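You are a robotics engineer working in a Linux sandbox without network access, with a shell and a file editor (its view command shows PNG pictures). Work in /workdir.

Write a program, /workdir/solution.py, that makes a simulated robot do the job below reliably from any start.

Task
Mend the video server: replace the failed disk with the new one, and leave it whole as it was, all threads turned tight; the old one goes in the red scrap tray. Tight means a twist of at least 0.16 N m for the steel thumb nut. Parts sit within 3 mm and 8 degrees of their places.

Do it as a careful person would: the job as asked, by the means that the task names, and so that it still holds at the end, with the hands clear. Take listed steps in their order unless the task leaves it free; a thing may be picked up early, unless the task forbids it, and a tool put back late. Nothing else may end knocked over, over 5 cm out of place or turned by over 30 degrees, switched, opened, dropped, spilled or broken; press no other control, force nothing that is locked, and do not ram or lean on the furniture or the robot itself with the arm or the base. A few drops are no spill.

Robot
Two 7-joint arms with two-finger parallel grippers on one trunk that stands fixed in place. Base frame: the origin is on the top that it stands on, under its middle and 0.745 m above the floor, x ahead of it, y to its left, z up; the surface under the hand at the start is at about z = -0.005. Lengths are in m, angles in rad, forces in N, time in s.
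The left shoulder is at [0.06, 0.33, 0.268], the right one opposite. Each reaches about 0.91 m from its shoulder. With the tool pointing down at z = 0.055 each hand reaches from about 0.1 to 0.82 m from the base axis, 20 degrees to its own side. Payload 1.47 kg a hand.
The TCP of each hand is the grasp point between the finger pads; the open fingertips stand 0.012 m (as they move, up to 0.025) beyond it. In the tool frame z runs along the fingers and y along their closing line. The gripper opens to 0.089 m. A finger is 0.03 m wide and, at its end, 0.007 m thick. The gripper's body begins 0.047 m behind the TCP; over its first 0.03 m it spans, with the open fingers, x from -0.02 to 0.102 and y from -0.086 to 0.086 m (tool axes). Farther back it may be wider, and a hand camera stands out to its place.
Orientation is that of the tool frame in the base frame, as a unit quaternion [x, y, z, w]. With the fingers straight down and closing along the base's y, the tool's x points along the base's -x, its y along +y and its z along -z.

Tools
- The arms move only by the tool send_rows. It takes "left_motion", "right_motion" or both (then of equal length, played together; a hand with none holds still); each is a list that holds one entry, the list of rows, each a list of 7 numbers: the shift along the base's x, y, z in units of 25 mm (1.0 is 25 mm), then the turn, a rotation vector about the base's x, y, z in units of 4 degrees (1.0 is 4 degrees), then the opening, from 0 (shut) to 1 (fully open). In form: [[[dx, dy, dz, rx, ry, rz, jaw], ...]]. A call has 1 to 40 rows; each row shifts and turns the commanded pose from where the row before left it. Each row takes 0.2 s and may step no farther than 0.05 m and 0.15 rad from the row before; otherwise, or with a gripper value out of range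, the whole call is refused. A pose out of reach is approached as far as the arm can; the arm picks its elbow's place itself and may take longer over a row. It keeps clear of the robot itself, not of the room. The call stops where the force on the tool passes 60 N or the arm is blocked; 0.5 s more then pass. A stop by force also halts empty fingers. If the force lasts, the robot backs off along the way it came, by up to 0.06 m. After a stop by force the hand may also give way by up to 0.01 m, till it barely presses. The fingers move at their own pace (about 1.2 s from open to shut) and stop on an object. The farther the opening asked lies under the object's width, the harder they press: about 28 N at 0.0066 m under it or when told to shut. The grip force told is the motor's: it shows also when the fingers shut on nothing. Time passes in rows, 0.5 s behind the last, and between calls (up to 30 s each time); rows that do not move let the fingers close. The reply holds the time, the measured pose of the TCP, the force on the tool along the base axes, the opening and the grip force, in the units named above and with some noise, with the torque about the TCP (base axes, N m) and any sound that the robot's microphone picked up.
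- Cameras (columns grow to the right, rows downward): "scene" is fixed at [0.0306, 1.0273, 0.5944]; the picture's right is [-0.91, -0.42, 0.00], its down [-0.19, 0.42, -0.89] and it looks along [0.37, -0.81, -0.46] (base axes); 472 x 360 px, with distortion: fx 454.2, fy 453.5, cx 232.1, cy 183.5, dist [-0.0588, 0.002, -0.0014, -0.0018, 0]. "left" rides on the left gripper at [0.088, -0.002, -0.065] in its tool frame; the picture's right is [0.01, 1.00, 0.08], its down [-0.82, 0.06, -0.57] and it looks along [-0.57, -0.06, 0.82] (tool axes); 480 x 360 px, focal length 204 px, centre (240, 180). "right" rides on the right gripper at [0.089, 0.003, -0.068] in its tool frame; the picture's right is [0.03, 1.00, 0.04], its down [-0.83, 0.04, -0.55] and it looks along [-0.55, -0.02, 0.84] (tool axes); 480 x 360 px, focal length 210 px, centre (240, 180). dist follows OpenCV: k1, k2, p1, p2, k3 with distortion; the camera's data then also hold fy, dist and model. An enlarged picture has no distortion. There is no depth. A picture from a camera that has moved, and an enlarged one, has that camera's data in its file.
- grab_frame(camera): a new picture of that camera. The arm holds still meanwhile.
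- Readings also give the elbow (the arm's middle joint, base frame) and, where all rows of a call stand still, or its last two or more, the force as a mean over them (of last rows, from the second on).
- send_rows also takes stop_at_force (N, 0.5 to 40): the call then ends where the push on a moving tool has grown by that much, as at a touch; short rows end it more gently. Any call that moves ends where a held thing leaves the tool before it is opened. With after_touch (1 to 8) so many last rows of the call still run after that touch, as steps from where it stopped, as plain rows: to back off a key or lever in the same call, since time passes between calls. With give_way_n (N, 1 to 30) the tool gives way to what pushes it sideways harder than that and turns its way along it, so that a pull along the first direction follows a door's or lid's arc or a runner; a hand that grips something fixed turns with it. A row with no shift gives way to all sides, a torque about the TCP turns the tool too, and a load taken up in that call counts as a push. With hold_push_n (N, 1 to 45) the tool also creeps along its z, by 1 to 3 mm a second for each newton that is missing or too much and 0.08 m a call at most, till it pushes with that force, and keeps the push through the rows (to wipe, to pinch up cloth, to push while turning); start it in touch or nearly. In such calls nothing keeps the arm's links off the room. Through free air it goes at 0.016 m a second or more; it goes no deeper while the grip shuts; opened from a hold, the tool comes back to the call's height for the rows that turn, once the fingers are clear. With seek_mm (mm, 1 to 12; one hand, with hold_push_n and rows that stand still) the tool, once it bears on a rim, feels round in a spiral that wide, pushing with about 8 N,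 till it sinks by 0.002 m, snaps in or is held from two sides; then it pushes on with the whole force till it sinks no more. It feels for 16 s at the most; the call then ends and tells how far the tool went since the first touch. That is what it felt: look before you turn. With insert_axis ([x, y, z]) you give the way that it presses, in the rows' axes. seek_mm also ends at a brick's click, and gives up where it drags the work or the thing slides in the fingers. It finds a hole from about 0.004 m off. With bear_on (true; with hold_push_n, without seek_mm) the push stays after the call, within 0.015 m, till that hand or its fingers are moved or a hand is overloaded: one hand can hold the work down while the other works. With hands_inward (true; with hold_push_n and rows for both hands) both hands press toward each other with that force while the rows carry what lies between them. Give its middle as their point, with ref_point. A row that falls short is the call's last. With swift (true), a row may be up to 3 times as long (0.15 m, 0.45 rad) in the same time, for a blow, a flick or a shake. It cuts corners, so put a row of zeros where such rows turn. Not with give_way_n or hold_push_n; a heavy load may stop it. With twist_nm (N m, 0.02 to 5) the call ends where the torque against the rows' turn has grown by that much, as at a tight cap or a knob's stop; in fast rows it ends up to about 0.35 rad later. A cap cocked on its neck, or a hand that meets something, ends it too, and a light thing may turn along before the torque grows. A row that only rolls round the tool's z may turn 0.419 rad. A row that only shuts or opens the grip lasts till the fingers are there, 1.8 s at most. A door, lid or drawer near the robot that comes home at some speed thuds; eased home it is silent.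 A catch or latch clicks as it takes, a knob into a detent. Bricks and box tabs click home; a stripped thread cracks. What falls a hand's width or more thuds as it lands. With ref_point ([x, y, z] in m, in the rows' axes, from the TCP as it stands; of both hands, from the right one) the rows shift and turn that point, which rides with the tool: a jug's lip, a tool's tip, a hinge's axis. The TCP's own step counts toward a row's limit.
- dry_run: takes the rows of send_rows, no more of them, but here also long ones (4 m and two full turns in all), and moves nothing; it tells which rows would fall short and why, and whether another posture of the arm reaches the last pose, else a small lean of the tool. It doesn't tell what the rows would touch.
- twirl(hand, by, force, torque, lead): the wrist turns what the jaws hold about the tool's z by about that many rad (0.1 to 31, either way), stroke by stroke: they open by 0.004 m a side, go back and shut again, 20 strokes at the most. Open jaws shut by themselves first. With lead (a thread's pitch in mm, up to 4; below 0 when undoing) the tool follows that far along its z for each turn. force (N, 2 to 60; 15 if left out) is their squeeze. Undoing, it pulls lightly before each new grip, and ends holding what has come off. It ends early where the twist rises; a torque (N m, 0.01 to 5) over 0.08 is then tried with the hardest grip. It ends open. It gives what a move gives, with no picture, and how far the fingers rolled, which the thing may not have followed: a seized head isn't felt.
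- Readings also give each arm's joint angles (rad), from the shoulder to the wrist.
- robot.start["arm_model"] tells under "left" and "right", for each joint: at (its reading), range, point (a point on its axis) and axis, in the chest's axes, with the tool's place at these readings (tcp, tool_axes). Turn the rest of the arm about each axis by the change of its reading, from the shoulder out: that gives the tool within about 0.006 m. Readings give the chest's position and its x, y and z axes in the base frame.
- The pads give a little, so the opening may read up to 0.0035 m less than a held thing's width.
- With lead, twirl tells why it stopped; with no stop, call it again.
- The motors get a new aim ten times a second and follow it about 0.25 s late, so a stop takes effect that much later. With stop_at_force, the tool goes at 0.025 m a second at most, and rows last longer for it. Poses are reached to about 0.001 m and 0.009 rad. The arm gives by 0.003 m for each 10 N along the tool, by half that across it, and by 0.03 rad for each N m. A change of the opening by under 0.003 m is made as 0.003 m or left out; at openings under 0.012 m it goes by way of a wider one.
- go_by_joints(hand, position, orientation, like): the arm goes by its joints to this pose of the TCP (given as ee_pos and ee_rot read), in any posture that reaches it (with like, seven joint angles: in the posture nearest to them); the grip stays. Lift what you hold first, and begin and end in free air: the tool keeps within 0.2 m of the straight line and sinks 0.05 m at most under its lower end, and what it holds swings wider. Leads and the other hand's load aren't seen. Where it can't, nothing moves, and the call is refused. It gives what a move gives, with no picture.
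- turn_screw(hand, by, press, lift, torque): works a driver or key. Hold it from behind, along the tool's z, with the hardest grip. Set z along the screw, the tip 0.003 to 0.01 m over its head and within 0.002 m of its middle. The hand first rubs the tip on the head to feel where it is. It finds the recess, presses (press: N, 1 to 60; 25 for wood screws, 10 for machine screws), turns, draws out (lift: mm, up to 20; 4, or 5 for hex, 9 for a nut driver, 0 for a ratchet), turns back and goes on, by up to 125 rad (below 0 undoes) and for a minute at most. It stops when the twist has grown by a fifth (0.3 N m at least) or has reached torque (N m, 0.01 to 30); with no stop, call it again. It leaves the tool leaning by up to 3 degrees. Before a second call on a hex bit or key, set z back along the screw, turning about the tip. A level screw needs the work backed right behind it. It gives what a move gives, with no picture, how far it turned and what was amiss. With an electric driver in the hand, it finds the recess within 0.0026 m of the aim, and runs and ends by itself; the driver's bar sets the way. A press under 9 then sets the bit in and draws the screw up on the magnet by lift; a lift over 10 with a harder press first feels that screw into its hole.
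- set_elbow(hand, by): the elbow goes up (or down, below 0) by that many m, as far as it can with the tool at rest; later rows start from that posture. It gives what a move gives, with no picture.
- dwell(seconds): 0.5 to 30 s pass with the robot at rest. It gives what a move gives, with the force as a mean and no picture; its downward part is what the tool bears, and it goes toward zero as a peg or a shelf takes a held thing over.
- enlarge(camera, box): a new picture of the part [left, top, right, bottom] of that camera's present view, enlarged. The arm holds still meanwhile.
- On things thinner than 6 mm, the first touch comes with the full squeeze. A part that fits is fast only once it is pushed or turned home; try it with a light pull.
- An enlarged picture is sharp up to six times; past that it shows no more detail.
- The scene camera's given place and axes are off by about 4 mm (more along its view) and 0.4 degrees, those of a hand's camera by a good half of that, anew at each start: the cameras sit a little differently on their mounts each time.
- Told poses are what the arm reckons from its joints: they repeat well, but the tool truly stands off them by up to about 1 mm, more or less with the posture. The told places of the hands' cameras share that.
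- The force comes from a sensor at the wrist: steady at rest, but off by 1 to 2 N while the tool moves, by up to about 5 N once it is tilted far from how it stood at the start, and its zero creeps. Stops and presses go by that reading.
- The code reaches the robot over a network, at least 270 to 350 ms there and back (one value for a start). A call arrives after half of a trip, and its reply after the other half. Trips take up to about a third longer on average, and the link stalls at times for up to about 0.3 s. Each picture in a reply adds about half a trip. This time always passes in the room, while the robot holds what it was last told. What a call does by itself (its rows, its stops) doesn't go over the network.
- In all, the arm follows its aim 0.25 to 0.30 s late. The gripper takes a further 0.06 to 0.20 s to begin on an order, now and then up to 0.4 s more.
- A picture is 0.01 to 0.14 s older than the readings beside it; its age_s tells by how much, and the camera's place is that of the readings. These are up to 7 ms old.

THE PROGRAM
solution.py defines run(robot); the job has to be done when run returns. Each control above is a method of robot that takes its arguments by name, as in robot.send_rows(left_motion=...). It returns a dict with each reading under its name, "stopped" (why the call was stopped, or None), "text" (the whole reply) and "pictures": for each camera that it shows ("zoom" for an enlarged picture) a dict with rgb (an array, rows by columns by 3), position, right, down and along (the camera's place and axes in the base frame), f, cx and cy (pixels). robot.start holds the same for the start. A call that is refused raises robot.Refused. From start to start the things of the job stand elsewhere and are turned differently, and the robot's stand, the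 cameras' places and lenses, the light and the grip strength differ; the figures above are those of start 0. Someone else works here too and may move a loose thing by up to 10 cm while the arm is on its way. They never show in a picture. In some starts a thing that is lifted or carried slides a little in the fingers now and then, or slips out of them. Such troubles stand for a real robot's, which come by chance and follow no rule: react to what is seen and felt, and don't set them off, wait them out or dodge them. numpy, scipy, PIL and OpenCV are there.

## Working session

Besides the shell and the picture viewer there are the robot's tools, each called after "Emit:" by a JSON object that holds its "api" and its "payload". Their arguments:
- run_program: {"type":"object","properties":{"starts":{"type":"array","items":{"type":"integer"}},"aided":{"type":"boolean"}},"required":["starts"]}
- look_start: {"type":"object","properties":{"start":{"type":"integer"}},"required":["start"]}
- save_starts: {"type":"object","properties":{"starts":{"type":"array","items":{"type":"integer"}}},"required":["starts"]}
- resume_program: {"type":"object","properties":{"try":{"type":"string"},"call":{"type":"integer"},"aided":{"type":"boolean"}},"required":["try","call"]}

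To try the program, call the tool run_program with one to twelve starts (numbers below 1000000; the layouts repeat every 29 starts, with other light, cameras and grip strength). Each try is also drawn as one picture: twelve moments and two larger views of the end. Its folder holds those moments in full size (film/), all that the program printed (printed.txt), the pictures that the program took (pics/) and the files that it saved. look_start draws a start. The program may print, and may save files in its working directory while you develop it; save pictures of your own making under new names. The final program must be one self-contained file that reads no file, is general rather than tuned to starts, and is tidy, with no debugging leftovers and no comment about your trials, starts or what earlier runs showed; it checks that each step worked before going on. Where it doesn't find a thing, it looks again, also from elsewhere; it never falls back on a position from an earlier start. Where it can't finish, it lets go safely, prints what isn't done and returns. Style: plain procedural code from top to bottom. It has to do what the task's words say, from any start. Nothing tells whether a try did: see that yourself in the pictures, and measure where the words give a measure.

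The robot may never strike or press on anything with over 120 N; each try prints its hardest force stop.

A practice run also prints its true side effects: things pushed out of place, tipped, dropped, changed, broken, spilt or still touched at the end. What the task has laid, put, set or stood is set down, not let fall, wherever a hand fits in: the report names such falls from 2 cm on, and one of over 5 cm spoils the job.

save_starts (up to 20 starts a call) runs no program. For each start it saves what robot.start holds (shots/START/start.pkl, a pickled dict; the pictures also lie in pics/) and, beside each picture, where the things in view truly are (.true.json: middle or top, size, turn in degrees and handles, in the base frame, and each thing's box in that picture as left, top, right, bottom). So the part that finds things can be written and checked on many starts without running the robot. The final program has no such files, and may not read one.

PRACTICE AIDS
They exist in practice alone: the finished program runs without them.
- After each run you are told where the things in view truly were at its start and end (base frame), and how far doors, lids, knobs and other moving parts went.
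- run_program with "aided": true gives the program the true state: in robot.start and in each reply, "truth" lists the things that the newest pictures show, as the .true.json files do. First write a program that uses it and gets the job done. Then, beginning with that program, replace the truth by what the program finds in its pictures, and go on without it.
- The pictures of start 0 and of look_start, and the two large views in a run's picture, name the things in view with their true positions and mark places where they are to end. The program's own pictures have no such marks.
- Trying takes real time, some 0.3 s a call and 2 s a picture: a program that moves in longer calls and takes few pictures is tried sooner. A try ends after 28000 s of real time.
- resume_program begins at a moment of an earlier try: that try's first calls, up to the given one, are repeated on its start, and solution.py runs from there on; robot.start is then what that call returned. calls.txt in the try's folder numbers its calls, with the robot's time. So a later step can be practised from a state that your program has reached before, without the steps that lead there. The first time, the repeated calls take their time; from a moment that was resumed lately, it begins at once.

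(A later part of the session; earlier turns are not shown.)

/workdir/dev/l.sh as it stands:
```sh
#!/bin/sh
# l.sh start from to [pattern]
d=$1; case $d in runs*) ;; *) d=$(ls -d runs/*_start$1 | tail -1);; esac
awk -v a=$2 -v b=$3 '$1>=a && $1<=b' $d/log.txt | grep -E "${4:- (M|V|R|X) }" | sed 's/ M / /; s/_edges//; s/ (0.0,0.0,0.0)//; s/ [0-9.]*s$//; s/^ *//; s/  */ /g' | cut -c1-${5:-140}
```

Emit:
{"api": "run_program", "payload": {"starts": [22,29,27,30,32,33,34,35,36,7,14,10], "aided": true}}

```text
start 22: the program ran to its end; ended at 918 s after 318 calls; force stops 0; side effects: none; picture: runs/026_start22/film.png
truly, at the start (base frame, m): server lid middle [0.366, 0.103, 0.202], turned -87.0 degrees; new disk middle [0.375, -0.087, 0.089], turned 93.0 degrees; steel thumb nut middle [0.361, 0.197, 0.201], turned -87.0 degrees; steel thumb nut middle [0.37, 0.009, 0.2], turned -87.0 degrees; red scrap tray top [0.4, -0.223, 0.009], turned 99.0 degrees; video server middle [0.366, 0.103, 0.104], turned -87.0 degrees; grey kitting board middle [0.366, 0.103, 0.02], turned -87.0 degrees; red scrap tray middle [0.4, -0.223, 0.023], turned 99.0 degrees
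truly, at the end (base frame, m): server lid middle [0.366, 0.104, 0.201], turned -87.0 degrees; steel thumb nut middle [0.36, 0.197, 0.2], turned -19.0 degrees; steel thumb nut middle [0.37, 0.01, 0.2], turned -20.0 degrees; failed disk middle [0.401, -0.224, 0.093], turned -81.0 degrees; red scrap tray top [0.4, -0.223, 0.009], turned 99.0 degrees; red scrap tray middle [0.4, -0.223, 0.023], turned 99.0 degrees; server leaflet middle [0.643, 0.468, 0.127], turned -89.0 degrees; teal t-shirt middle [0.58, -0.492, 0.039], its own corners (two of the hem, then the upper outer ends) [[0.586, -0.621, 0.0], [0.557, -0.482, 0.0], [0.712, -0.585, 0.0], [0.523, -0.571, 0.0]], the middle of its top edge [0.605, -0.358, 0.003], 13% lying open
OFFSET (0.9,0.3,0.0) -0.94
The server is mended.

start 29: the program ran to its end; ended at 919 s after 305 calls; force stops 1, the hardest at 60 N; side effects: none; picture: runs/026_start29/film.png
truly, at the start (base frame, m): server lid middle [0.355, 0.097, 0.202], turned -73.0 degrees; new disk middle [0.359, -0.093, 0.089], turned -86.0 degrees; steel thumb nut middle [0.328, 0.187, 0.201], turned -73.0 degrees; steel thumb nut middle [0.382, 0.007, 0.201], turned -73.0 degrees; red scrap tray top [0.373, -0.237, 0.009], turned 96.0 degrees; video server middle [0.355, 0.097, 0.104], turned -73.0 degrees; red scrap tray middle [0.373, -0.237, 0.021], turned 96.0 degrees; grey kitting board middle [0.34, 0.096, 0.02], turned -84.0 degrees
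truly, at the end (base frame, m): server lid middle [0.355, 0.097, 0.202], turned -74.0 degrees; steel thumb nut middle [0.327, 0.188, 0.201], turned -5.0 degrees; steel thumb nut middle [0.38, 0.007, 0.201], turned -4.0 degrees; failed disk middle [0.371, -0.236, 0.093], turned -84.0 degrees; red scrap tray top [0.373, -0.237, 0.009], turned 96.0 degrees; red scrap tray middle [0.373, -0.237, 0.021], turned 96.0 degrees; server leaflet middle [0.603, 0.474, 0.127], turned -84.0 degrees; teal t-shirt middle [0.583, -0.488, 0.04], its own corners (two of the hem, then the upper outer ends) [[0.594, -0.617, 0.001], [0.559, -0.479, 0.0], [0.718, -0.575, 0.0], [0.529, -0.57, 0.0]], the middle of its top edge [0.601, -0.353, 0.004], 13% lying open; grey tote middle [0.603, -0.486, 0.043], turned 6.0 degrees
The server is mended.

start 27: the program ran to its end; ended at 938 s after 305 calls; force stops 0; side effects: none; picture: runs/026_start27/film.png
truly, at the start (base frame, m): server lid middle [0.354, 0.067, 0.202], turned -102.0 degrees; new disk middle [0.329, -0.126, 0.089], turned 86.0 degrees; steel thumb nut middle [0.374, 0.159, 0.201], turned -102.0 degrees; steel thumb nut middle [0.333, -0.025, 0.201], turned -102.0 degrees; red scrap tray top [0.311, -0.282, 0.009], turned -91.0 degrees; video server middle [0.354, 0.067, 0.104], turned -102.0 degrees; red scrap tray middle [0.311, -0.282, 0.022], turned -91.0 degrees; grey kitting board middle [0.344, 0.064, 0.02], turned -94.0 degrees
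truly, at the end (base frame, m): server lid middle [0.355, 0.067, 0.202], turned -102.0 degrees; steel thumb nut middle [0.374, 0.159, 0.201], turned -35.0 degrees; steel thumb nut middle [0.334, -0.025, 0.201], turned -34.0 degrees; failed disk middle [0.311, -0.283, 0.093], turned -91.0 degrees; red scrap tray top [0.311, -0.282, 0.009], turned -91.0 degrees; red scrap tray middle [0.311, -0.282, 0.022], turned -91.0 degrees; teal t-shirt middle [0.481, -0.554, 0.04], its own corners (two of the hem, then the upper outer ends) [[0.471, -0.683, 0.001], [0.459, -0.541, 0.0], [0.6, -0.663, 0.0], [0.415, -0.625, 0.0]], the middle of its top edge [0.523, -0.425, 0.003], 13% lying open; grey tote middle [0.502, -0.555, 0.041], turned -4.0 degrees; server leaflet middle [0.663, 0.339, 0.127], turned -95.0 degrees
The server is mended.

start 30: the program ran to its end; ended at 910 s after 313 calls; force stops 0; side effects: none; picture: runs/026_start30/film.png
truly, at the start (base frame, m): server lid middle [0.377, 0.136, 0.202], turned -98.0 degrees; new disk middle [0.352, -0.056, 0.09], turned 85.0 degrees; steel thumb nut middle [0.391, 0.229, 0.201], turned -98.0 degrees; steel thumb nut middle [0.364, 0.043, 0.201], turned -98.0 degrees; red scrap tray top [0.34, -0.2, 0.009], turned 88.0 degrees; relay middle [0.425, -0.087, 0.749], turned -95.0 degrees; brass thumb nut middle [0.419, -0.156, 0.743], turned -95.0 degrees; video server middle [0.377, 0.136, 0.105], turned -98.0 degrees; terminal block middle [0.468, 0.326, 0.748], turned -95.0 degrees; terminal block middle [0.471, 0.363, 0.748], turned -95.0 degrees; green kitting board middle [0.552, 0.119, 0.735], turned -95.0 degrees; steel power box middle [0.552, 0.119, 0.773], turned -95.0 degrees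; terminal block middle [0.474, 0.4, 0.748], turned -95.0 degrees; terminal block middle [0.477, 0.437, 0.748], turned -95.0 degrees; grey kitting board middle [0.367, 0.134, 0.02], turned -95.0 degrees; terminal block middle [0.48, 0.474, 0.748], turned -95.0 degrees
truly, at the end (base frame, m): server lid middle [0.379, 0.137, 0.202], turned -98.0 degrees; steel thumb nut middle [0.391, 0.229, 0.201], turned -31.0 degrees; steel thumb nut middle [0.364, 0.043, 0.201], turned -30.0 degrees; failed disk middle [0.341, -0.198, 0.094], turned -92.0 degrees; red scrap tray top [0.34, -0.2, 0.009], turned 88.0 degrees; red scrap tray middle [0.34, -0.2, 0.022], turned 88.0 degrees; teal t-shirt middle [0.502, -0.485, 0.04], its own corners (two of the hem, then the upper outer ends) [[0.491, -0.613, 0.001], [0.481, -0.471, 0.0], [0.621, -0.594, 0.0], [0.436, -0.555, 0.0]], the middle of its top edge [0.545, -0.355, 0.004], 13% lying open; grey tote middle [0.523, -0.486, 0.039], turned -5.0 degrees; video server middle [0.378, 0.136, 0.105], turned -98.0 degrees; terminal block middle [0.48, 0.474, 0.748], turned -95.0 degrees; terminal block middle [0.477, 0.437, 0.748], turned -95.0 degrees; terminal block middle [0.483, 0.511, 0.748], turned -95.0 degrees; server leaflet middle [0.692, 0.445, 0.128], turned -94.0 degrees; terminal block middle [0.474, 0.4, 0.748], turned -95.0 degrees
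OFFSET (-0.2,0.9,0.0) 1.19
The server is mended.

start 32: the program ran to its end; ended at 965 s after 309 calls; force stops 0; side effects: none; picture: runs/026_start32/film.png
truly, at the start (base frame, m): server lid middle [0.335, 0.076, 0.204], turned -83.0 degrees; new disk middle [0.346, -0.143, 0.092], turned 93.0 degrees; steel thumb nut middle [0.323, 0.169, 0.203], turned -83.0 degrees; steel thumb nut middle [0.347, -0.017, 0.203], turned -83.0 degrees; red scrap tray top [0.361, -0.269, 0.012], turned 95.0 degrees; video server middle [0.335, 0.076, 0.107], turned -83.0 degrees; grey kitting board middle [0.337, 0.047, 0.022], turned -87.0 degrees; server leaflet middle [0.614, 0.39, 0.13], turned -87.0 degrees
truly, at the end (base frame, m): server lid middle [0.336, 0.077, 0.204], turned -83.0 degrees; steel thumb nut middle [0.323, 0.17, 0.203], turned -13.0 degrees; steel thumb nut middle [0.347, -0.017, 0.203], turned -14.0 degrees; failed disk middle [0.36, -0.268, 0.096], turned -86.0 degrees; red scrap tray top [0.361, -0.269, 0.012], turned 95.0 degrees; red scrap tray middle [0.361, -0.269, 0.026], turned 95.0 degrees; server leaflet middle [0.614, 0.39, 0.13], turned -87.0 degrees; teal t-shirt middle [0.55, -0.549, 0.042], its own corners (two of the hem, then the upper outer ends) [[0.555, -0.678, 0.003], [0.526, -0.539, 0.003], [0.681, -0.642, 0.003], [0.492, -0.628, 0.003]], the middle of its top edge [0.575, -0.415, 0.006], 13% lying open
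The server is mended.

start 33: the program ran to its end; ended at 922 s after 324 calls; force stops 0; side effects: none; picture: runs/026_start33/film.png
truly, at the start (base frame, m): server lid middle [0.346, 0.146, 0.205], turned -78.0 degrees; new disk middle [0.348, -0.03, 0.093], turned 94.0 degrees; steel thumb nut middle [0.327, 0.238, 0.204], turned -78.0 degrees; steel thumb nut middle [0.365, 0.054, 0.204], turned -78.0 degrees; red scrap tray top [0.364, -0.17, 0.012], turned 97.0 degrees; teal t-shirt middle [0.56, -0.432, 0.043], its own corners (two of the hem, then the upper outer ends) [[0.568, -0.561, 0.004], [0.536, -0.422, 0.004], [0.693, -0.523, 0.003], [0.504, -0.512, 0.003]], the middle of its top edge [0.583, -0.298, 0.007], 13% lying open; video server middle [0.346, 0.146, 0.108], turned -78.0 degrees; grey tote middle [0.581, -0.431, 0.044], turned 4.0 degrees; red scrap tray middle [0.364, -0.17, 0.025], turned 97.0 degrees; grey kitting board middle [0.336, 0.159, 0.023], turned -86.0 degrees
truly, at the end (base frame, m): server lid middle [0.347, 0.148, 0.205], turned -78.0 degrees; steel thumb nut middle [0.326, 0.238, 0.204], turned -8.0 degrees; steel thumb nut middle [0.365, 0.054, 0.204], turned -12.0 degrees; failed disk middle [0.364, -0.17, 0.097], turned -83.0 degrees; red scrap tray top [0.364, -0.17, 0.012], turned 97.0 degrees; red scrap tray middle [0.364, -0.17, 0.025], turned 97.0 degrees; server leaflet middle [0.604, 0.478, 0.131], turned -84.0 degrees; teal t-shirt middle [0.56, -0.432, 0.043], its own corners (two of the hem, then the upper outer ends) [[0.568, -0.561, 0.004], [0.536, -0.422, 0.004], [0.693, -0.523, 0.003], [0.504, -0.512, 0.003]], the middle of its top edge [0.583, -0.298, 0.007], 13%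 lying open; video server middle [0.346, 0.146, 0.108], turned -78.0 degrees; grey tote middle [0.581, -0.431, 0.044], turned 4.0 degrees
scrapping the failed disk: the failed disk slipped out of the fingers
The server is mended.

start 34: the program ran to its end; ended at 869 s after 305 calls; force stops 1, the hardest at 60 N; side effects: none; picture: runs/026_start34/film.png
truly, at the start (base frame, m): server lid middle [0.39, 0.124, 0.197], turned -94.0 degrees; new disk middle [0.388, -0.044, 0.085], turned 94.0 degrees; steel thumb nut middle [0.396, 0.217, 0.196], turned -94.0 degrees; steel thumb nut middle [0.384, 0.03, 0.196], turned -94.0 degrees; red scrap tray top [0.398, -0.162, 0.004], turned 91.0 degrees; relay middle [0.464, -0.064, 0.744], turned -86.0 degrees; brass thumb nut middle [0.469, -0.134, 0.738], turned -86.0 degrees; video server middle [0.39, 0.124, 0.1], turned -94.0 degrees; terminal block middle [0.447, 0.351, 0.743], turned -86.0 degrees; green kitting board middle [0.56, 0.158, 0.73], turned -86.0 degrees; steel power box middle [0.56, 0.158, 0.768], turned -86.0 degrees; terminal block middle [0.444, 0.388, 0.743], turned -86.0 degrees; terminal block middle [0.442, 0.425, 0.743], turned -86.0 degrees; grey kitting board middle [0.375, 0.146, 0.015], turned -86.0 degrees; terminal block middle [0.439, 0.462, 0.743], turned -86.0 degrees; red scrap tray middle [0.398, -0.162, 0.017], turned 91.0 degrees
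truly, at the end (base frame, m): server lid middle [0.387, 0.123, 0.197], turned -94.0 degrees; steel thumb nut middle [0.394, 0.217, 0.196], turned -20.0 degrees; steel thumb nut middle [0.382, 0.03, 0.196], turned -13.0 degrees; failed disk middle [0.398, -0.162, 0.089], turned -90.0 degrees; red scrap tray top [0.398, -0.162, 0.004], turned 91.0 degrees; red scrap tray middle [0.398, -0.162, 0.017], turned 91.0 degrees; server leaflet middle [0.643, 0.506, 0.123], turned -89.0 degrees; teal t-shirt middle [0.599, -0.446, 0.035], its own corners (two of the hem, then the upper outer ends) [[0.607, -0.575, -0.004], [0.576, -0.436, -0.004], [0.732, -0.537, -0.004], [0.544, -0.526, -0.005]], the middle of its top edge [0.622, -0.312, -0.001], 13% lying open; terminal block middle [0.437, 0.498, 0.743], turned -86.0 degrees; terminal block middle [0.439, 0.462, 0.743], turned -86.0 degrees; terminal block middle [0.434, 0.535, 0.743], turned -86.0 degrees; terminal block middle [0.442, 0.425, 0.743], turned -86.0 degrees; terminal block middle [0.444, 0.388, 0.743], turned -86.0 degrees; video server middle [0.388, 0.124, 0.1], turned -94.0 degrees; grey tote middle [0.62, -0.444, 0.038], turned 4.0 degrees
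OFFSET (0.1,-1.0,0.0) 0.98
The server is mended.

start 35: the program ran to its end; ended at 909 s after 306 calls; force stops 0; side effects: none; picture: runs/026_start35/film.png
truly, at the start (base frame, m): server lid middle [0.361, 0.06, 0.202], turned -96.0 degrees; new disk middle [0.347, -0.102, 0.09], turned 87.0 degrees; steel thumb nut middle [0.37, 0.153, 0.201], turned -96.0 degrees; steel thumb nut middle [0.352, -0.034, 0.201], turned -96.0 degrees; red scrap tray top [0.346, -0.245, 0.009], turned 92.0 degrees; video server middle [0.361, 0.06, 0.105], turned -96.0 degrees; grey kitting board middle [0.356, 0.088, 0.02], turned -93.0 degrees; terminal block middle [0.45, 0.283, 0.748], turned -93.0 degrees; green kitting board middle [0.541, 0.079, 0.735], turned -93.0 degrees; steel power box middle [0.541, 0.079, 0.773], turned -93.0 degrees; terminal block middle [0.452, 0.32, 0.748], turned -93.0 degrees; red fuse middle [0.531, 0.28, 0.746], turned -93.0 degrees; terminal block middle [0.454, 0.357, 0.748], turned -93.0 degrees; red fuse middle [0.532, 0.316, 0.746], turned -93.0 degrees
truly, at the end (base frame, m): server lid middle [0.36, 0.061, 0.202], turned -96.0 degrees; steel thumb nut middle [0.371, 0.153, 0.201], turned -5.0 degrees; steel thumb nut middle [0.352, -0.034, 0.201], turned -25.0 degrees; failed disk middle [0.346, -0.246, 0.093], turned -89.0 degrees; red scrap tray top [0.346, -0.245, 0.009], turned 92.0 degrees; red scrap tray middle [0.346, -0.245, 0.022], turned 92.0 degrees; teal t-shirt middle [0.511, -0.526, 0.04], its own corners (two of the hem, then the upper outer ends) [[0.504, -0.655, 0.001], [0.489, -0.513, 0.001], [0.632, -0.631, 0.001], [0.446, -0.599, 0.0]], the middle of its top edge [0.549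, -0.395, 0.004], 13% lying open; grey tote middle [0.531, -0.526, 0.043], turned -3.0 degrees; terminal block middle [0.458, 0.431, 0.748], turned -93.0 degrees; server leaflet middle [0.671, 0.384, 0.128], turned -92.0 degrees; terminal block middle [0.456, 0.394, 0.748], turned -93.0 degrees
OFFSET (-0.2,0.8,0.0) 1.06
The server is mended.

start 36: the program ran to its end; ended at 993 s after 335 calls; force stops 0; side effects: none; picture: runs/026_start36/film.png
truly, at the start (base frame, m): server lid middle [0.327, -0.014, 0.201], turned -97.0 degrees; new disk middle [0.314, -0.192, 0.088], turned 87.0 degrees; steel thumb nut middle [0.338, 0.079, 0.2], turned -97.0 degrees; steel thumb nut middle [0.316, -0.108, 0.2], turned -97.0 degrees; red scrap tray top [0.312, -0.345, 0.008], turned 89.0 degrees; video server middle [0.327, -0.014, 0.103], turned -97.0 degrees; green kitting board middle [0.509, -0.013, 0.733], turned -93.0 degrees; steel power box middle [0.509, -0.013, 0.771], turned -93.0 degrees; terminal block middle [0.421, 0.193, 0.746], turned -93.0 degrees; terminal block middle [0.423, 0.23, 0.746], turned -93.0 degrees; red scrap tray middle [0.312, -0.345, 0.021], turned 89.0 degrees; terminal block middle [0.425, 0.267, 0.746], turned -93.0 degrees; grey kitting board middle [0.324, -0.002, 0.019], turned -93.0 degrees; terminal block middle [0.427, 0.304, 0.746], turned -93.0 degrees
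truly, at the end (base frame, m): server lid middle [0.328, -0.014, 0.201], turned -97.0 degrees; steel thumb nut middle [0.338, 0.079, 0.2], turned -19.0 degrees; steel thumb nut middle [0.316, -0.108, 0.199], turned -50.0 degrees; failed disk middle [0.311, -0.347, 0.092], turned -90.0 degrees; red scrap tray top [0.312, -0.345, 0.008], turned 89.0 degrees; red scrap tray middle [0.312, -0.345, 0.021], turned 89.0 degrees; video server middle [0.327, -0.014, 0.103], turned -97.0 degrees; server leaflet middle [0.632, 0.333, 0.126], turned -96.0 degrees; teal t-shirt middle [0.474, -0.617, 0.039], its own corners (two of the hem, then the upper outer ends) [[0.466, -0.746, 0.0], [0.452, -0.604, -0.001], [0.595, -0.723, -0.001], [0.409, -0.689, -0.001]], the middle of its top edge [0.513, -0.486, 0.002], 13% lying open; terminal block middle [0.431, 0.378, 0.746], turned -93.0 degrees
OFFSET (0.4,-0.8,0.0) -0.79
screwing on the right nut: the right nut slid in the fingers
The server is mended.

start 7: the program ran to its end; ended at 932 s after 333 calls; force stops 0; side effects: none; picture: runs/026_start7/film.png
truly, at the start (base frame, m): server lid middle [0.327, -0.014, 0.201], turned -97.0 degrees; new disk middle [0.314, -0.192, 0.088], turned 87.0 degrees; steel thumb nut middle [0.338, 0.079, 0.2], turned -97.0 degrees; steel thumb nut middle [0.316, -0.108, 0.2], turned -97.0 degrees; red scrap tray top [0.312, -0.345, 0.008], turned 89.0 degrees; video server middle [0.327, -0.014, 0.103], turned -97.0 degrees; grey kitting board middle [0.324, -0.002, 0.019], turned -93.0 degrees; red scrap tray middle [0.312, -0.345, 0.021], turned 89.0 degrees; green kitting board middle [0.509, -0.013, 0.733], turned -93.0 degrees; terminal block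 middle [0.421, 0.193, 0.746], turned -93.0 degrees; steel power box middle [0.509, -0.013, 0.771], turned -93.0 degrees; terminal block middle [0.423, 0.23, 0.746], turned -93.0 degrees; server leaflet middle [0.632, 0.333, 0.126], turned -96.0 degrees; terminal block middle [0.425, 0.267, 0.746], turned -93.0 degrees
truly, at the end (base frame, m): server lid middle [0.328, -0.014, 0.2], turned -96.0 degrees; steel thumb nut middle [0.338, 0.08, 0.199], turned -25.0 degrees; steel thumb nut middle [0.317, -0.107, 0.199], turned -52.0 degrees; failed disk middle [0.31, -0.347, 0.092], turned -90.0 degrees; red scrap tray top [0.312, -0.345, 0.008], turned 89.0 degrees; red scrap tray middle [0.312, -0.345, 0.021], turned 89.0 degrees; video server middle [0.327, -0.014, 0.103], turned -97.0 degrees; server leaflet middle [0.632, 0.333, 0.126], turned -96.0 degrees; teal t-shirt middle [0.474, -0.617, 0.039], its own corners (two of the hem, then the upper outer ends) [[0.466, -0.746, 0.0], [0.452, -0.604, -0.001], [0.595, -0.723, -0.001], [0.409, -0.689, -0.001]], the middle of its top edge [0.513, -0.486, 0.002], 13% lying open
screwing on the right nut: the right nut slid in the fingers
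The server is mended.

start 14: the program ran to its end; ended at 936 s after 309 calls; force stops 0; side effects: none; picture: runs/026_start14/film.png
truly, at the start (base frame, m): server lid middle [0.33, 0.089, 0.2], turned -99.0 degrees; new disk middle [0.363, -0.098, 0.087], turned 95.0 degrees; steel thumb nut middle [0.345, 0.182, 0.199], turned -99.0 degrees; steel thumb nut middle [0.316, -0.004, 0.199], turned -99.0 degrees; red scrap tray top [0.376, -0.232, 0.007], turned 92.0 degrees; video server middle [0.33, 0.089, 0.102], turned -99.0 degrees; relay middle [0.44, -0.116, 0.747], turned -85.0 degrees; brass thumb nut middle [0.446, -0.186, 0.741], turned -85.0 degrees; grey kitting board middle [0.347, 0.091, 0.018], turned -85.0 degrees; terminal block middle [0.415, 0.298, 0.745], turned -85.0 degrees; green kitting board middle [0.531, 0.107, 0.732], turned -85.0 degrees; steel power box middle [0.531, 0.107, 0.77], turned -85.0 degrees; terminal block middle [0.412, 0.335, 0.745], turned -85.0 degrees; red scrap tray middle [0.376, -0.232, 0.022], turned 92.0 degrees; terminal block middle [0.409, 0.372, 0.745], turned -85.0 degrees; terminal block middle [0.406, 0.409, 0.745], turned -85.0 degrees
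truly, at the end (base frame, m): server lid middle [0.331, 0.09, 0.2], turned -99.0 degrees; steel thumb nut middle [0.345, 0.182, 0.199], turned -26.0 degrees; steel thumb nut middle [0.315, -0.004, 0.199], turned -23.0 degrees; failed disk middle [0.376, -0.232, 0.092], turned -89.0 degrees; red scrap tray top [0.376, -0.232, 0.007], turned 92.0 degrees; red scrap tray middle [0.376, -0.232, 0.022], turned 92.0 degrees; server leaflet middle [0.599, 0.466, 0.125], turned -87.0 degrees; teal t-shirt middle [0.582, -0.496, 0.038], its own corners (two of the hem, then the upper outer ends) [[0.592, -0.625, -0.002], [0.558, -0.487, -0.002], [0.716, -0.585, -0.002], [0.528, -0.577, -0.002]], the middle of its top edge [0.602, -0.362, 0.001], 13% lying open; terminal block middle [0.399, 0.482, 0.745], turned -85.0 degrees; terminal block middle [0.402, 0.445, 0.745], turned -85.0 degrees; terminal block middle [0.406, 0.409, 0.745], turned -85.0 degrees; terminal block middle [0.409, 0.372, 0.745], turned -85.0 degrees; terminal block middle [0.412, 0.335, 0.745], turned -85.0 degrees
taking off the lid: the lid slipped out of the fingers
OFFSET (0.5,0.9,0.0) 0.9
The server is mended.

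start 10: the program ran to its end; ended at 831 s after 244 calls; force stops 0; side effects: none; picture: runs/026_start10/film.png
truly, at the start (base frame, m): server lid middle [0.366, 0.12, 0.198], turned -82.0 degrees; new disk middle [0.373, -0.067, 0.086], turned 93.0 degrees; steel thumb nut middle [0.353, 0.213, 0.197], turned -82.0 degrees; steel thumb nut middle [0.38, 0.027, 0.197], turned -82.0 degrees; red scrap tray top [0.382, -0.212, 0.005], turned 93.0 degrees; brass thumb nut middle [0.454, -0.157, 0.739], turned -87.0 degrees; video server middle [0.366, 0.12, 0.101], turned -82.0 degrees; relay middle [0.45, -0.087, 0.745], turned -87.0 degrees; red scrap tray middle [0.382, -0.212, 0.018], turned 93.0 degrees; terminal block middle [0.435, 0.327, 0.744], turned -87.0 degrees; steel power box middle [0.546, 0.134, 0.769], turned -87.0 degrees; green kitting board middle [0.546, 0.134, 0.731], turned -87.0 degrees; terminal block middle [0.432, 0.364, 0.744], turned -87.0 degrees; grey kitting board middle [0.362, 0.123, 0.016], turned -87.0 degrees; terminal block middle [0.43, 0.401, 0.744], turned -87.0 degrees
truly, at the end (base frame, m): server lid middle [0.313, 0.423, 0.022], turned -85.0 degrees; server disk middle [0.359, 0.174, 0.098], turned -82.0 degrees; server disk middle [0.364, 0.138, 0.098], turned -82.0 degrees; new disk middle [0.373, -0.067, 0.086], turned 93.0 degrees; server disk middle [0.374, 0.067, 0.098], turned -82.0 degrees; steel thumb nut middle [0.384, 0.344, 0.009], turned 54.0 degrees; steel thumb nut middle [0.341, 0.285, 0.009], turned 4.0 degrees; failed disk middle [0.369, 0.102, 0.098], turned -82.0 degrees; red scrap tray top [0.382, -0.212, 0.005], turned 93.0 degrees; red scrap tray middle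 [0.382, -0.212, 0.018], turned 93.0 degrees; server leaflet middle [0.636, 0.5, 0.124], turned -87.0 degrees; teal t-shirt middle [0.582, -0.47, 0.036], its own corners (two of the hem, then the upper outer ends) [[0.589, -0.599, -0.003], [0.559, -0.46, -0.004], [0.715, -0.562, -0.004], [0.526, -0.55, -0.004]], the middle of its top edge [0.606, -0.336, 0.0], 13% lying open; terminal block middle [0.426, 0.475, 0.744], turned -87.0 degrees; terminal block middle [0.423, 0.512, 0.744], turned -87.0 degrees; terminal block middle [0.428, 0.438, 0.744], turned -87.0 degrees; terminal block middle [0.43, 0.401, 0.744], turned -87.0 degrees
taking off the lid: the lid slipped out of the fingers
taking off the lid: the lid did not come to stand where it should
taking off the lid: the lid did not come to stand where it should
taking off the lid: the lid did not come to stand where it should
taking off the lid: the lid did not come to stand where it should
taking off the lid: the lid did not come to stand where it should
taking off the lid: the lid did not come to stand where it should
taking off the lid: the lid did not come to stand where it should
Not done: taking off the lid, parking the left hand, finding the failed disk, scrapping the failed disk, fitting the new disk, parking the right hand, putting on the lid, screwing on the right nut, screwing on the left nut
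```

```bash
cd /workdir && n=$(grep "slipped" runs/026_start10/log.txt | head -1 | awk '{print $1}'); sh dev/l.sh runs/026_start10 $((n-4)) $((n+40)) " (M|V|X|TRUTH server) " 130 | awk '!/ V /||/0\.[4-9][0-9],/' | head -64; for s in 29 34; do grep -B2 -A2 "60 N" runs/026_start$s/log.txt | grep " M " | cut -c1-130; done
```

```text
104 318 l lower<travel (368.1,110.7,216.8) (98.4,0.0,-0.2) F(-0.1,0.1,0.3) T0.01 w36.0 
105 320 l set_jaw<grasp (368.1,110.6,216.9) (98.4,0.0,-0.2) F(-0.3,0.1,0.5) T-0.01 w14.0 
106 323 l lifts_free<pick_up_lid (367.8,110.7,231.9) (98.4,0.0,-0.2) F(0.0,0.3,-1.7) T0.00 w14.0 
107 325 l move<rise (368.1,109.6,254.3) (98.4,0.0,-0.2) F(-0.3,0.4,-1.6) T0.01 w14.0 
108 327 l move<travel (367.4,276.9,254.0) (94.5,0.2,-0.2) F(-0.3,-0.1,0.1) T0.01 w0.0 stopped in row 8 (left hand): the held thing
108 327 X TROUBLE the lid slipped out of the fingers
109 330 l move<travel (371.1,93.4,287.8) (98.6,0.3,-0.1) F(-0.6,0.2,0.1) T0.01 w88.8 
110 332 l move<travel (371.0,90.0,288.8) (98.6,0.3,-0.1) F(-0.6,0.0,0.1) T0.02 w88.8 
111 332 TRUTH server lid [0.31, 0.42, 0.022] -86.0 7
111 332 V lid (367.1,122.2,181.8) d(0.3,1.2,-6.2) (8.4,-0.7,1.2) (0.45,0.44,0.28,0.21)
112 335 l move<travel (366.8,276.9,365.4) (45.0,0.3,-0.4) F(0.0,0.4,-0.2) T0.02 w88.8 
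113 335 TRUTH server lid [0.31, 0.42, 0.022] -86.0 7
113 335 V lid (311.3,419.3,12.6) d(-56.1,142.4,9.6) (4.3,-8.2,0.3) (0.71,0.49,0.33,0.27)
113 335 V lid (491.7,153.1,197.9) d(124.3,-123.8,4.4) (10.9,1.2,5.8) (0.42,0.41,0.38,0.23)
114 341 l move<travel (313.9,388.0,255.6) (94.0,0.5,-0.1) F(0.0,0.2,0.1) T0.00 w88.8 
115 341 TRUTH server lid [0.31, 0.42, 0.022] -86.0 7
115 341 V lid (311.1,420.6,12.4) d(-0.2,1.3,-0.2) (4.2,-7.5,-0.0) (0.68,0.68,0.67,0.47)
116 343 l move<travel (308.0,410.3,255.1) (94.2,0.4,-7.7) F(-0.3,0.2,-0.3) T-0.01 w36.0 
117 353 l lower<travel (307.7,410.1,41.4) (94.2,0.4,-7.7) F(-0.3,0.1,0.1) T-0.01 w36.0 
118 355 l set_jaw<grasp (307.6,410.0,41.4) (94.2,0.4,-7.7) F(-0.1,0.1,0.4) T-0.02 w14.0 
119 358 l lifts_free<pick_up_lid (307.9,409.5,56.5) (94.2,0.4,-7.7) F(-0.1,0.1,-1.8) T-0.01 w14.0 
120 360 l move<rise (307.7,409.7,255.9) (94.0,0.5,-7.7) F(-0.3,0.4,-1.6) T-0.02 w14.0 
121 362 l move<travel (367.1,445.4,254.7) (90.0,0.4,-0.2) F(-0.5,0.1,-1.6) T0.01 w14.0 
122 372 l lower<land (366.2,444.6,49.0) (90.0,0.4,-0.2) F(-0.2,0.1,-1.4) T0.01 w14.0 STOP 13
123 373 l land<set_down (367.5,444.6,48.3) (90.0,0.7,-0.2) F(-0.5,0.1,0.6) T0.01 w14.0 
123 373 X TROUBLE the lid did not come to stand where it should
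124 375 l move<rise (366.9,444.6,254.8) (90.0,0.4,-0.2) F(-0.3,0.3,-1.5) T0.01 w14.0 
125 377 l move<back_off (308.1,410.2,254.9) (94.1,0.1,-7.8) F(-0.1,0.1,-1.6) T0.01 w14.0 
126 387 l lower<back_off (308.1,410.1,41.6) (94.0,0.3,-7.8) F(0.0,-0.2,1.2) T0.02 w14.0 
127 388 l set_jaw<let_go (307.7,410.0,41.2) (94.0,0.3,-7.6) F(-0.5,0.2,0.2) T-0.01 w35.6 
128 391 l move<rise (307.7,410.2,255.3) (93.9,0.2,-7.7) F(-0.2,0.2,-0.4) T0.00 w35.6 
129 394 l move<travel (371.3,91.7,287.8) (98.8,0.4,-0.0) F(-0.3,0.3,0.3) T0.02 w88.8 
130 394 TRUTH server lid [0.31, 0.42, 0.022] -86.0 7
130 394 V lid (364.9,145.3,183.8) d(-1.8,24.3,-4.2) (8.9,2.7,4.7) (0.45,0.35,0.26,0.21)
131 402 l move<travel (335.5,409.6,365.0) (320.8,0.1,-0.1) F(-0.4,0.3,0.0) T0.02 w88.8 
132 402 TRUTH server lid [0.31, 0.42, 0.022] -86.0 7
132 402 V lid (310.5,419.6,14.2) d(-24.5,9.5,11.2) (4.1,-7.0,0.8) (0.72,0.37,0.31,0.22)
133 412 l move<travel (312.4,389.2,254.1) (93.8,0.4,-0.2) F(0.0,0.0,0.2) T0.02 w88.8 
134 412 TRUTH server lid [0.31, 0.42, 0.022] -86.0 7
134 412 V lid (311.5,421.0,12.1) d(1.0,1.4,-2.1) (4.2,-7.5,0.1) (0.68,0.68,0.68,0.55)
135 415 l move<travel (308.3,410.7,254.8) (94.4,0.4,-7.7) F(-0.3,0.2,-0.2) T-0.01 w36.0 
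136 425 l lower<travel (308.2,410.6,40.5) (94.4,0.4,-7.7) F(0.0,0.2,0.3) T0.00 w36.0 
137 426 l set_jaw<grasp (308.2,410.7,40.6) (94.4,0.4,-7.7) F(0.1,0.5,0.1) T-0.05 w14.0 
138 429 l lifts_free<pick_up_lid (308.2,410.5,56.1) (94.4,0.4,-7.7) F(-0.2,0.5,-1.6) T-0.01 w14.0 
139 432 l move<rise (308.2,410.1,254.7) (94.4,0.4,-7.7) F(-0.2,0.3,-1.7) T-0.01 w14.0 
140 434 l move<travel (367.4,445.2,254.8) (89.9,0.3,-0.2) F(-0.4,0.0,-1.5) T0.01 w14.0 
141 443 l lower<land (366.8,444.5,48.2) (90.0,0.3,-0.3) F(-0.1,0.2,-1.5) T0.02 w14.0 STOP 14
142 444 l land<set_down (366.8,445.7,47.6) (90.0,0.6,-0.4) F(-0.3,0.2,0.3) T-0.01 w14.0 
142 444 X TROUBLE the lid did not come to stand where it should
143 447 l move<rise (366.2,445.2,254.8) (89.9,0.3,-0.3) F(-0.3,0.0,-1.7) T0.01 w14.0 
144 449 l move<back_off (308.4,410.4,255.2) (94.4,0.1,-7.7) F(-0.1,0.7,-1.1) T-0.02 w14.0 
145 459 l lower<back_off (308.5,410.7,40.9) (94.4,0.2,-7.5) F(-0.4,-0.1,-0.5) T-0.03 w14.0 
146 460 l set_jaw<let_go (308.6,410.6,40.9) (94.2,0.1,-7.6) F(-0.1,-0.3,0.0) T0.01 w35.6 
147 463 l move<rise (308.5,410.3,255.6) (94.1,0.1,-7.6) F(0.0,0.1,-0.1) T-0.02 w35.6 
148 467 l move<travel (371.4,92.3,287.8) (98.4,0.4,-0.2) F(-0.5,0.1,0.2) T0.01 w88.8 
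105  310 M l move<travel (357.3,88.6,255.3) (107.4,-0.1,0.1) F(0.2,-0.1,-0.1) T0.00 w35.6 
106  312 M l lower<travel (357.0,88.4,216.8) (107.4,-0.1,0.2) F(0.1,-0.1,0.0) T-0.01 w35.6 
107  314 M l set_jaw<grasp (357.0,88.4,217.1) (107.1,-0.1,0.1) F(0.3,0.0,1.0) T-0.07 w14.0 stopped in row 1 (left hand): the force
108  317 M l lifts_free<pick_up_lid (357.0,88.7,232.1) (107.4,-0.1,0.2) F(0.1,-0.1,-2.1) T-0.01 w14.0 
109  318 M l move<rise (356.7,88.8,255.2) (107.4,-0.1,0.2) F(0.1,0.1,-2.1) T-0.01 w14.0 
195  528 M l move<bring (389.1,113.3,237.8) (87.2,-0.7,-0.1) F(-0.4,0.4,-2.2) T0.01 w14.0 
196  531 M l lower<land (388.3,113.3,216.8) (87.0,-0.7,0.3) F(0.1,0.4,-2.0) T-0.24 w14.0 STOP 11
197  532 M l land<put_lid_on (388.5,111.9,217.2) (86.3,-0.8,-0.3) F(-7.0,0.3,-1.8) T-0.34 w14.0 stopped in row 1 (left hand): the 
198  534 M l set_jaw<let_go (388.3,112.0,217.3) (86.3,-0.7,-0.3) F(-0.3,0.2,-0.2) T0.01 w35.6 
199  536 M l move<rise (391.1,112.4,256.5) (86.8,-0.5,-0.8) F(-0.2,0.3,0.3) T0.01 w35.6 
```

View /workdir/runs/026_start10/film.png

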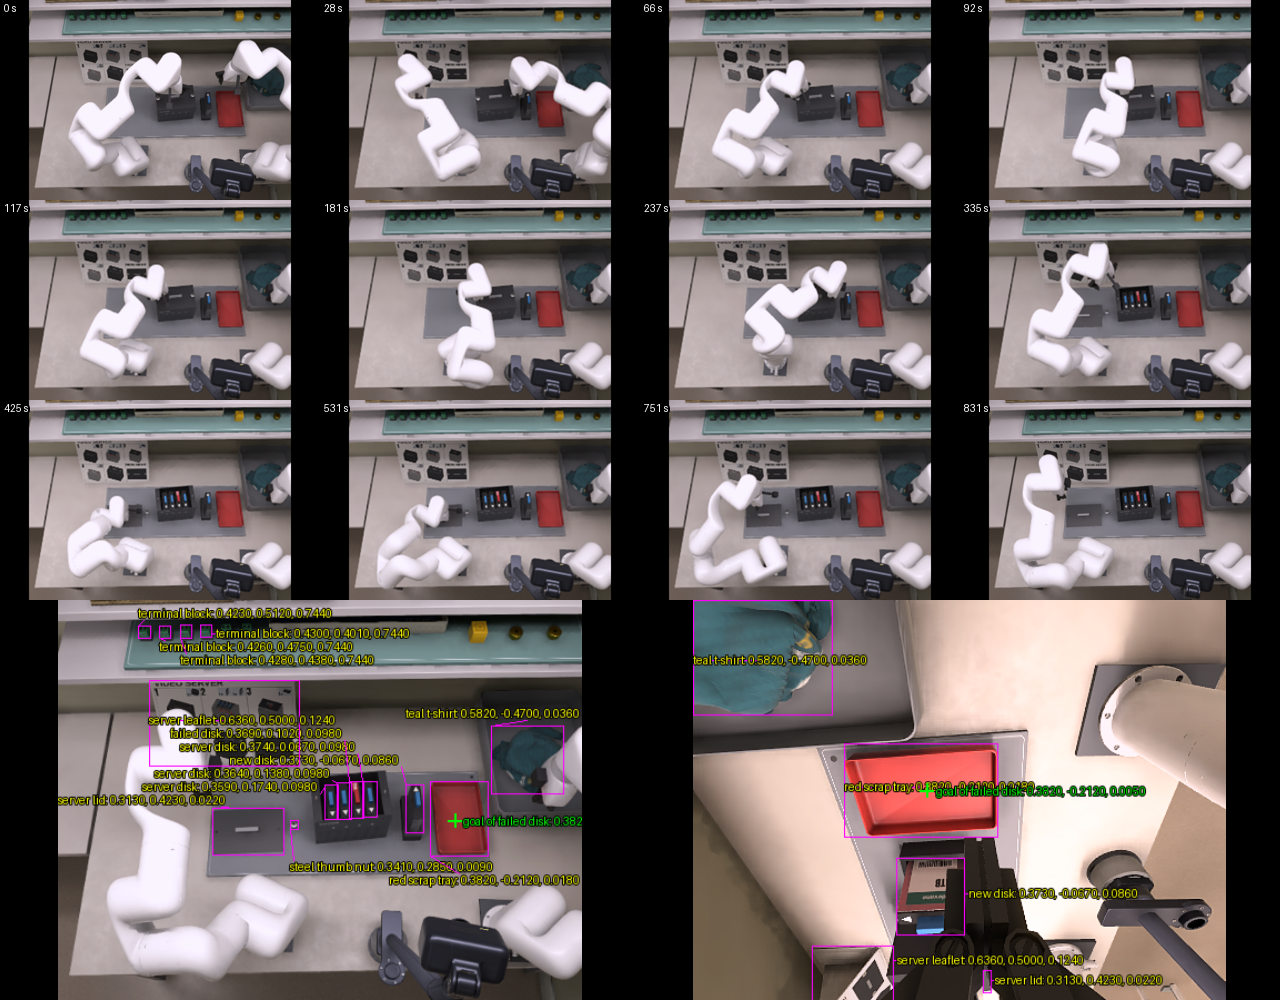

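```bash
cd /workdir && cat > dev/sl.sh <<'E'
#!/bin/sh
for d in runs/$1*/; do f=$d/log.txt; [ -f $f ] || continue; echo -n "${d#runs/} "; grep -E "land<(set_down|set_nut|put_lid|insert)|left the tool|X DROP" $f | sed -E 's/.*left the tool.*/SLIP/; s/.*X DROP.*/drop/; s/.* M (.) land<([a-z_]{5})[a-z_]* \([-0-9.]*,[-0-9.]*,([-0-9.]*)\).* w([0-9]*)\..*/\4:\3/' | tr '\n' ' '; echo; done | cut -c1-200
E
sh dev/sl.sh 026; for s in 33 14; do grep "left the tool" runs/026_start$s/log.txt | cut -c1-110; done; for s in 36 7; do n=$(grep "slid in" runs/026_start$s/log.txt | head -1 | awk '{print $1}'); sh dev/l.sh runs/026_start$s $((n-11)) $((n)) " (M|V|X) " 130; done; grep -h "land<put_lid_on" runs/026*/log.txt | cut -c1-110
```

```text
026_start10/ 23:25.0 23:25.2 SLIP 14:48.3 14:47.6 14:47.9 14:47.0 14:48.3 14:46.1 14:47.7 
026_start14/ 23:25.2 23:25.3 SLIP 13:33.3 12:180.4 12:188.7 13:218.3 23:219.8 23:220.0 
026_start22/ 23:25.2 23:25.4 14:31.6 12:180.5 12:188.0 14:228.7 14:218.4 23:220.0 23:220.0 
026_start27/ 23:25.1 23:25.3 14:31.2 12:179.8 12:188.5 14:218.1 23:219.8 23:219.6 
026_start29/ 23:25.8 23:25.5 14:30.3 12:179.9 12:188.3 14:217.3 23:219.8 23:219.9 
026_start30/ 23:25.2 24:25.1 13:31.9 12:187.2 12:192.1 13:218.6 23:219.7 24:223.0 24:219.7 
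026_start32/ 23:25.3 23:25.6 14:35.4 12:180.8 12:188.3 14:218.4 23:219.4 23:219.4 
026_start33/ 23:25.2 23:25.2 14:31.6 SLIP 11:179.5 11:195.3 14:218.6 23:219.7 23:219.6 
026_start34/ 23:25.2 23:25.2 14:38.6 12:179.2 12:187.8 14:217.2 23:222.3 23:220.1 23:219.6 
026_start35/ 23:25.4 23:25.2 14:30.5 12:179.7 12:188.3 14:217.4 23:219.5 23:221.2 
026_start36/ 23:25.3 23:26.8 14:31.5 12:179.9 12:188.1 14:224.8 14:218.0 23:215.1 23:221.7 23:219.9 23:219.9 
026_start7/ 23:25.0 23:25.6 14:36.5 11:179.8 11:188.1 14:218.9 23:214.7 24:221.9 24:219.8 24:219.8 
136  392 M r move<rise (352.5,130.3,271.0) (192.1,0.1,-0.1) F(0.3,0.1,0.3) T0.01 w0.0 stopped in row 4 (right 
107  327 M l lower<land (335.1,414.9,101.8) (89.8,-0.4,-0.2) F(0.0,0.0,-0.4) T0.01 w0.0 stopped in row 9 (left
217 604 l move<travel (305.9,180.9,25.9) (262.8,0.0,0.2) F(-0.2,-0.1,0.2) T-0.01 w36.0 
218 606 l set_jaw<grasp (305.8,180.8,25.8) (262.8,0.0,0.2) F(-0.1,-0.2,0.2) T-0.02 w23.2 
219 608 l lifts_free<pick_up_nut (305.3,181.0,34.8) (262.8,-0.2,0.2) F(-0.6,-0.1,0.0) T-0.01 w23.2 
220 608 V bore (305.5,180.7,25.3) d(0.2,-0.3,0.0) (0.76,0.76,0.18,0.13)
221 612 l move<rise (304.9,181.9,255.5) (262.8,-0.2,0.1) F(-0.4,0.0,-0.2) T-0.02 w23.2 
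222 615 l move<travel (315.7,-107.5,255.6) (245.5,-0.3,-0.0) F(0.1,0.3,0.1) T-0.01 w23.2 
223 615 V stud (315.7,-107.8,199.0) d(0.7,-0.6,0.0) (0.84,0.84,0.43,0.27)
224 615 V bore (316.0,-106.1,245.6) d(0.7,1.9,0.0) (0.90,0.90,0.90,0.90)
225 618 l move<travel (354.4,-77.3,254.6) (245.3,-0.1,0.1) F(-0.1,0.0,-0.1) T-0.01 w23.2 
226 622 l lower<land (354.1,-77.9,215.0) (245.3,-0.1,0.1) F(-0.2,0.1,0.6) T0.00 w23.2 STOP 16
227 624 l land<set_down (354.2,-78.1,215.1) (245.3,-0.1,0.1) F(-0.3,0.0,2.7) T0.00 w23.2 
228 625 l set_jaw<let_go (353.6,-77.9,213.5) (245.3,-0.1,0.1) F(-0.4,-0.2,0.5) T-0.01 w36.4 
228 625 X TROUBLE the right nut slid in the fingers
216 591 l move<travel (304.6,181.2,25.5) (263.9,-0.1,-0.2) F(1.3,-0.1,-0.5) T-0.01 w35.5 
217 593 l set_jaw<grasp (304.7,181.0,25.6) (263.9,-0.1,-0.2) F(1.1,-0.2,-0.6) T-0.01 w23.3 
218 595 l lifts_free<pick_up_nut (305.0,180.9,34.8) (263.9,-0.1,-0.2) F(1.2,-0.1,-1.1) T-0.01 w23.3 
219 595 V bore (305.0,179.6,25.3) d(-0.0,-1.3,0.0) (0.84,0.84,0.84,0.23)
220 598 l move<rise (305.1,182.2,255.6) (264.0,-0.1,-0.2) F(1.2,-0.2,-1.4) T-0.01 w23.3 
221 602 l move<travel (316.0,-108.3,255.1) (245.4,0.1,0.1) F(1.1,0.0,-1.3) T-0.01 w23.3 
222 602 V stud (316.2,-107.7,199.0) d(0.1,-0.2,0.0) (0.74,0.74,0.42,0.30)
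223 602 V bore (316.2,-107.6,245.1) d(0.6,1.5,0.0) (0.90,0.90,0.90,0.90)
224 604 l move<travel (354.8,-77.4,255.1) (245.4,0.0,0.0) F(1.2,-0.2,-0.9) T-0.01 w23.3 
225 609 l lower<land (355.2,-77.9,214.7) (245.4,0.1,0.1) F(1.4,-0.3,0.0) T-0.01 w23.3 STOP 15
226 610 l land<set_down (355.3,-78.0,214.7) (245.4,0.0,0.2) F(1.2,-0.3,2.1) T-0.01 w23.3 
227 611 l set_jaw<let_go (354.8,-77.6,213.1) (245.4,0.0,0.0) F(1.4,-0.2,-0.6) T-0.01 w35.9 
227 611 X TROUBLE the right nut slid in the fingers
207  586 M l land<put_lid_on (329.2,80.1,218.3) (81.5,-0.4,-0.1) F(0.0,0.8,-0.5) T-0.02 w13.9 
204  547 M l land<put_lid_on (367.0,94.0,228.7) (91.9,-0.7,0.3) F(0.0,-0.5,-0.4) T0.00 w14.0 
208  554 M l land<put_lid_on (366.6,93.9,218.4) (92.4,0.2,0.2) F(-1.7,0.9,1.3) T0.21 w14.0 
200  532 M l land<put_lid_on (351.3,56.3,218.1) (78.0,-0.2,0.1) F(0.3,-0.5,1.9) T-0.02 w14.0 
200  530 M l land<put_lid_on (357.7,87.0,217.3) (106.4,0.1,0.1) F(0.0,-0.2,1.7) T-0.02 w14.0 
198  519 M l land<put_lid_on (376.1,125.4,218.6) (82.6,-0.8,0.4) F(5.0,-6.3,-1.3) T-0.74 w13.9 
204  548 M l land<put_lid_on (336.6,65.2,218.4) (97.1,-0.5,0.1) F(-0.1,-0.6,1.1) T0.00 w14.0 
220  588 M l land<put_lid_on (349.1,136.2,218.6) (101.8,-0.1,0.2) F(-7.3,-0.3,-1.2) T0.12 w14.1 
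197  532 M l land<put_lid_on (388.5,111.9,217.2) (86.3,-0.8,-0.3) F(-7.0,0.3,-1.8) T-0.34 w14.0 stopped in row
197  534 M l land<put_lid_on (360.3,49.2,217.4) (85.2,0.0,0.2) F(-1.2,1.4,2.0) T-0.22 w14.0 
197  553 M l land<put_lid_on (325.4,-26.3,224.8) (82.5,-0.7,0.3) F(-2.2,-0.5,0.3) T0.18 w14.0 
201  560 M l land<put_lid_on (325.6,-26.5,218.0) (82.8,0.2,-0.0) F(-2.2,-1.1,1.6) T0.26 w14.0 
200  547 M l land<put_lid_on (325.6,-27.1,218.9) (83.7,-0.3,0.0) F(1.0,0.7,0.9) T0.02 w14.1 
```

```bash
cd /workdir && for d in runs/026*/ runs/025_start3[0-3679]/; do echo -n "$d "; grep -E "V bore_edges|land<pick_up_nut|set_jaw<grasp.*w2[34]" $d/log.txt | tail -n +3 | sed -E 's/.* d\(([-0-9.]*,[-0-9.]*),.*\) \((0\.[0-9]*),.*/[\1 \2]/; s/.*land<pick_up_nut \([-0-9.]*,[-0-9.]*,([-0-9.]*)\).*/L\1/; s/.*grasp \([-0-9.]*,[-0-9.]*,([-0-9.]*)\).*/G\1/' | tr '\n' ' '; echo; done; python3 dev/v.py 36:220,224
```

```text
runs/026_start10/ 
runs/026_start14/ L24.7 G25.7 [-0.3,0.4 0.80] [0.0,0.0 0.89] G222.8 L25.0 G25.8 [-0.1,0.1 0.66] [0.0,0.1 0.92] G222.6 
runs/026_start22/ L24.9 G26.0 [0.5,-0.1 0.91] [-0.0,0.1 0.91] G222.5 L24.8 G25.7 [-0.0,-0.2 0.92] [0.2,-0.0 0.91] G222.9 
runs/026_start27/ L24.5 G25.6 [-0.0,-1.7 0.88] [-0.0,0.4 0.91] G223.8 L24.8 G25.7 [-0.2,-1.6 0.86] [-0.1,0.3 0.90] G223.8 
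runs/026_start29/ L24.8 G25.9 [0.9,-1.1 0.90] [0.0,-0.0 0.91] G223.0 L25.0 G26.0 [0.9,-1.4 0.90] [0.2,0.1 0.92] G223.1 
runs/026_start30/ L24.5 G25.6 [-0.3,-1.7 0.92] [0.0,0.3 0.93] G223.3 L24.4 G25.5 [-0.3,-1.3 0.93] [0.2,-0.4 0.88] G223.3 
runs/026_start32/ L24.7 G25.7 [0.3,-1.2 0.92] [-0.1,0.2 0.91] G223.2 L24.9 G25.9 [0.0,-1.1 0.92] [0.0,0.0 0.93] G223.6 
runs/026_start33/ L24.7 G25.6 [0.2,-1.4 0.91] [-0.1,-0.1 0.91] G222.7 L24.4 G25.9 [0.3,-0.4 0.90] [-0.0,0.2 0.91] G223.6 
runs/026_start34/ L25.2 G25.8 [-0.2,0.7 0.84] [0.0,-0.0 0.90] G223.5 L24.8 G25.9 [0.0,0.3 0.90] [0.0,0.3 0.88] G223.4 
runs/026_start35/ L24.5 G25.5 [-0.1,-0.7 0.88] [-0.1,0.4 0.90] G222.3 L24.8 G25.6 [-0.3,-0.0 0.92] [0.1,0.0 0.92] G223.5 
runs/026_start36/ L24.9 G25.8 [0.2,-0.3 0.76] [0.7,1.9 0.90] L212.5 G213.6 [0.3,-1.0 0.93] [0.0,0.0 0.91] G223.3 L24.8 G25.8 [0.1,-1.0 0.90] [0.0,0.2 0.92] G223.9 
runs/026_start7/ L24.7 G25.6 [-0.0,-1.3 0.84] [0.6,1.5 0.90] L212.8 G213.9 [-0.2,-1.3 0.91] [0.0,0.2 0.90] G224.2 L24.6 G25.7 [-0.4,-1.0 0.88] [-0.0,0.1 0.91] G223.7 
runs/025_start30/ L213.1 G218.0 L24.8 G29.5 [0.1,-1.2 0.93] [-0.1,0.2 0.94] G224.5 L24.8 G29.7 [-0.0,0.4 0.94] [-0.0,0.2 0.88] G224.6 
runs/025_start31/ L24.5 G28.9 [-0.2,0.1 0.93] [0.0,0.2 0.91] G224.8 L24.3 G29.1 [0.1,0.2 0.91] [0.1,0.2 0.91] G224.2 
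runs/025_start32/ G216.4 L25.1 G30.2 [0.2,0.8 0.92] [0.0,0.1 0.90] G221.5 L25.1 G29.4 [0.3,-0.5 0.92] [0.0,0.3 0.92] G222.7 
runs/025_start33/ L24.7 G29.0 [0.2,-0.1 0.91] L212.6 G214.5 L24.8 G26.7 L24.7 G26.7 L24.9 G29.3 [0.4,-1.0 0.92] [-0.0,0.3 0.92] G223.3 L25.0 G29.2 [0.6,-1.7 0.90] [-0.0,0.0 0.90] G222.9 
runs/025_start36/ L24.9 G29.4 [0.1,-1.1 0.84] L24.9 G29.1 [-0.4,-0.8 0.86] [-0.0,0.3 0.91] G223.8 L24.9 G29.8 [0.2,-0.8 0.91] [0.0,0.2 0.93] G223.5 
runs/025_start37/ L24.8 G29.5 [0.2,-1.8 0.89] L213.2 G217.9 [-0.3,-0.7 0.92] [0.0,0.1 0.92] G221.8 L25.0 G29.8 [0.4,-1.0 0.92] [0.1,0.0 0.88] G222.9 
runs/025_start39/ L24.9 G29.6 [0.2,-0.3 0.93] [0.0,0.3 0.91] G223.5 L24.7 G29.7 [0.1,-1.6 0.92] [-0.0,0.3 0.91] G223.2 
```

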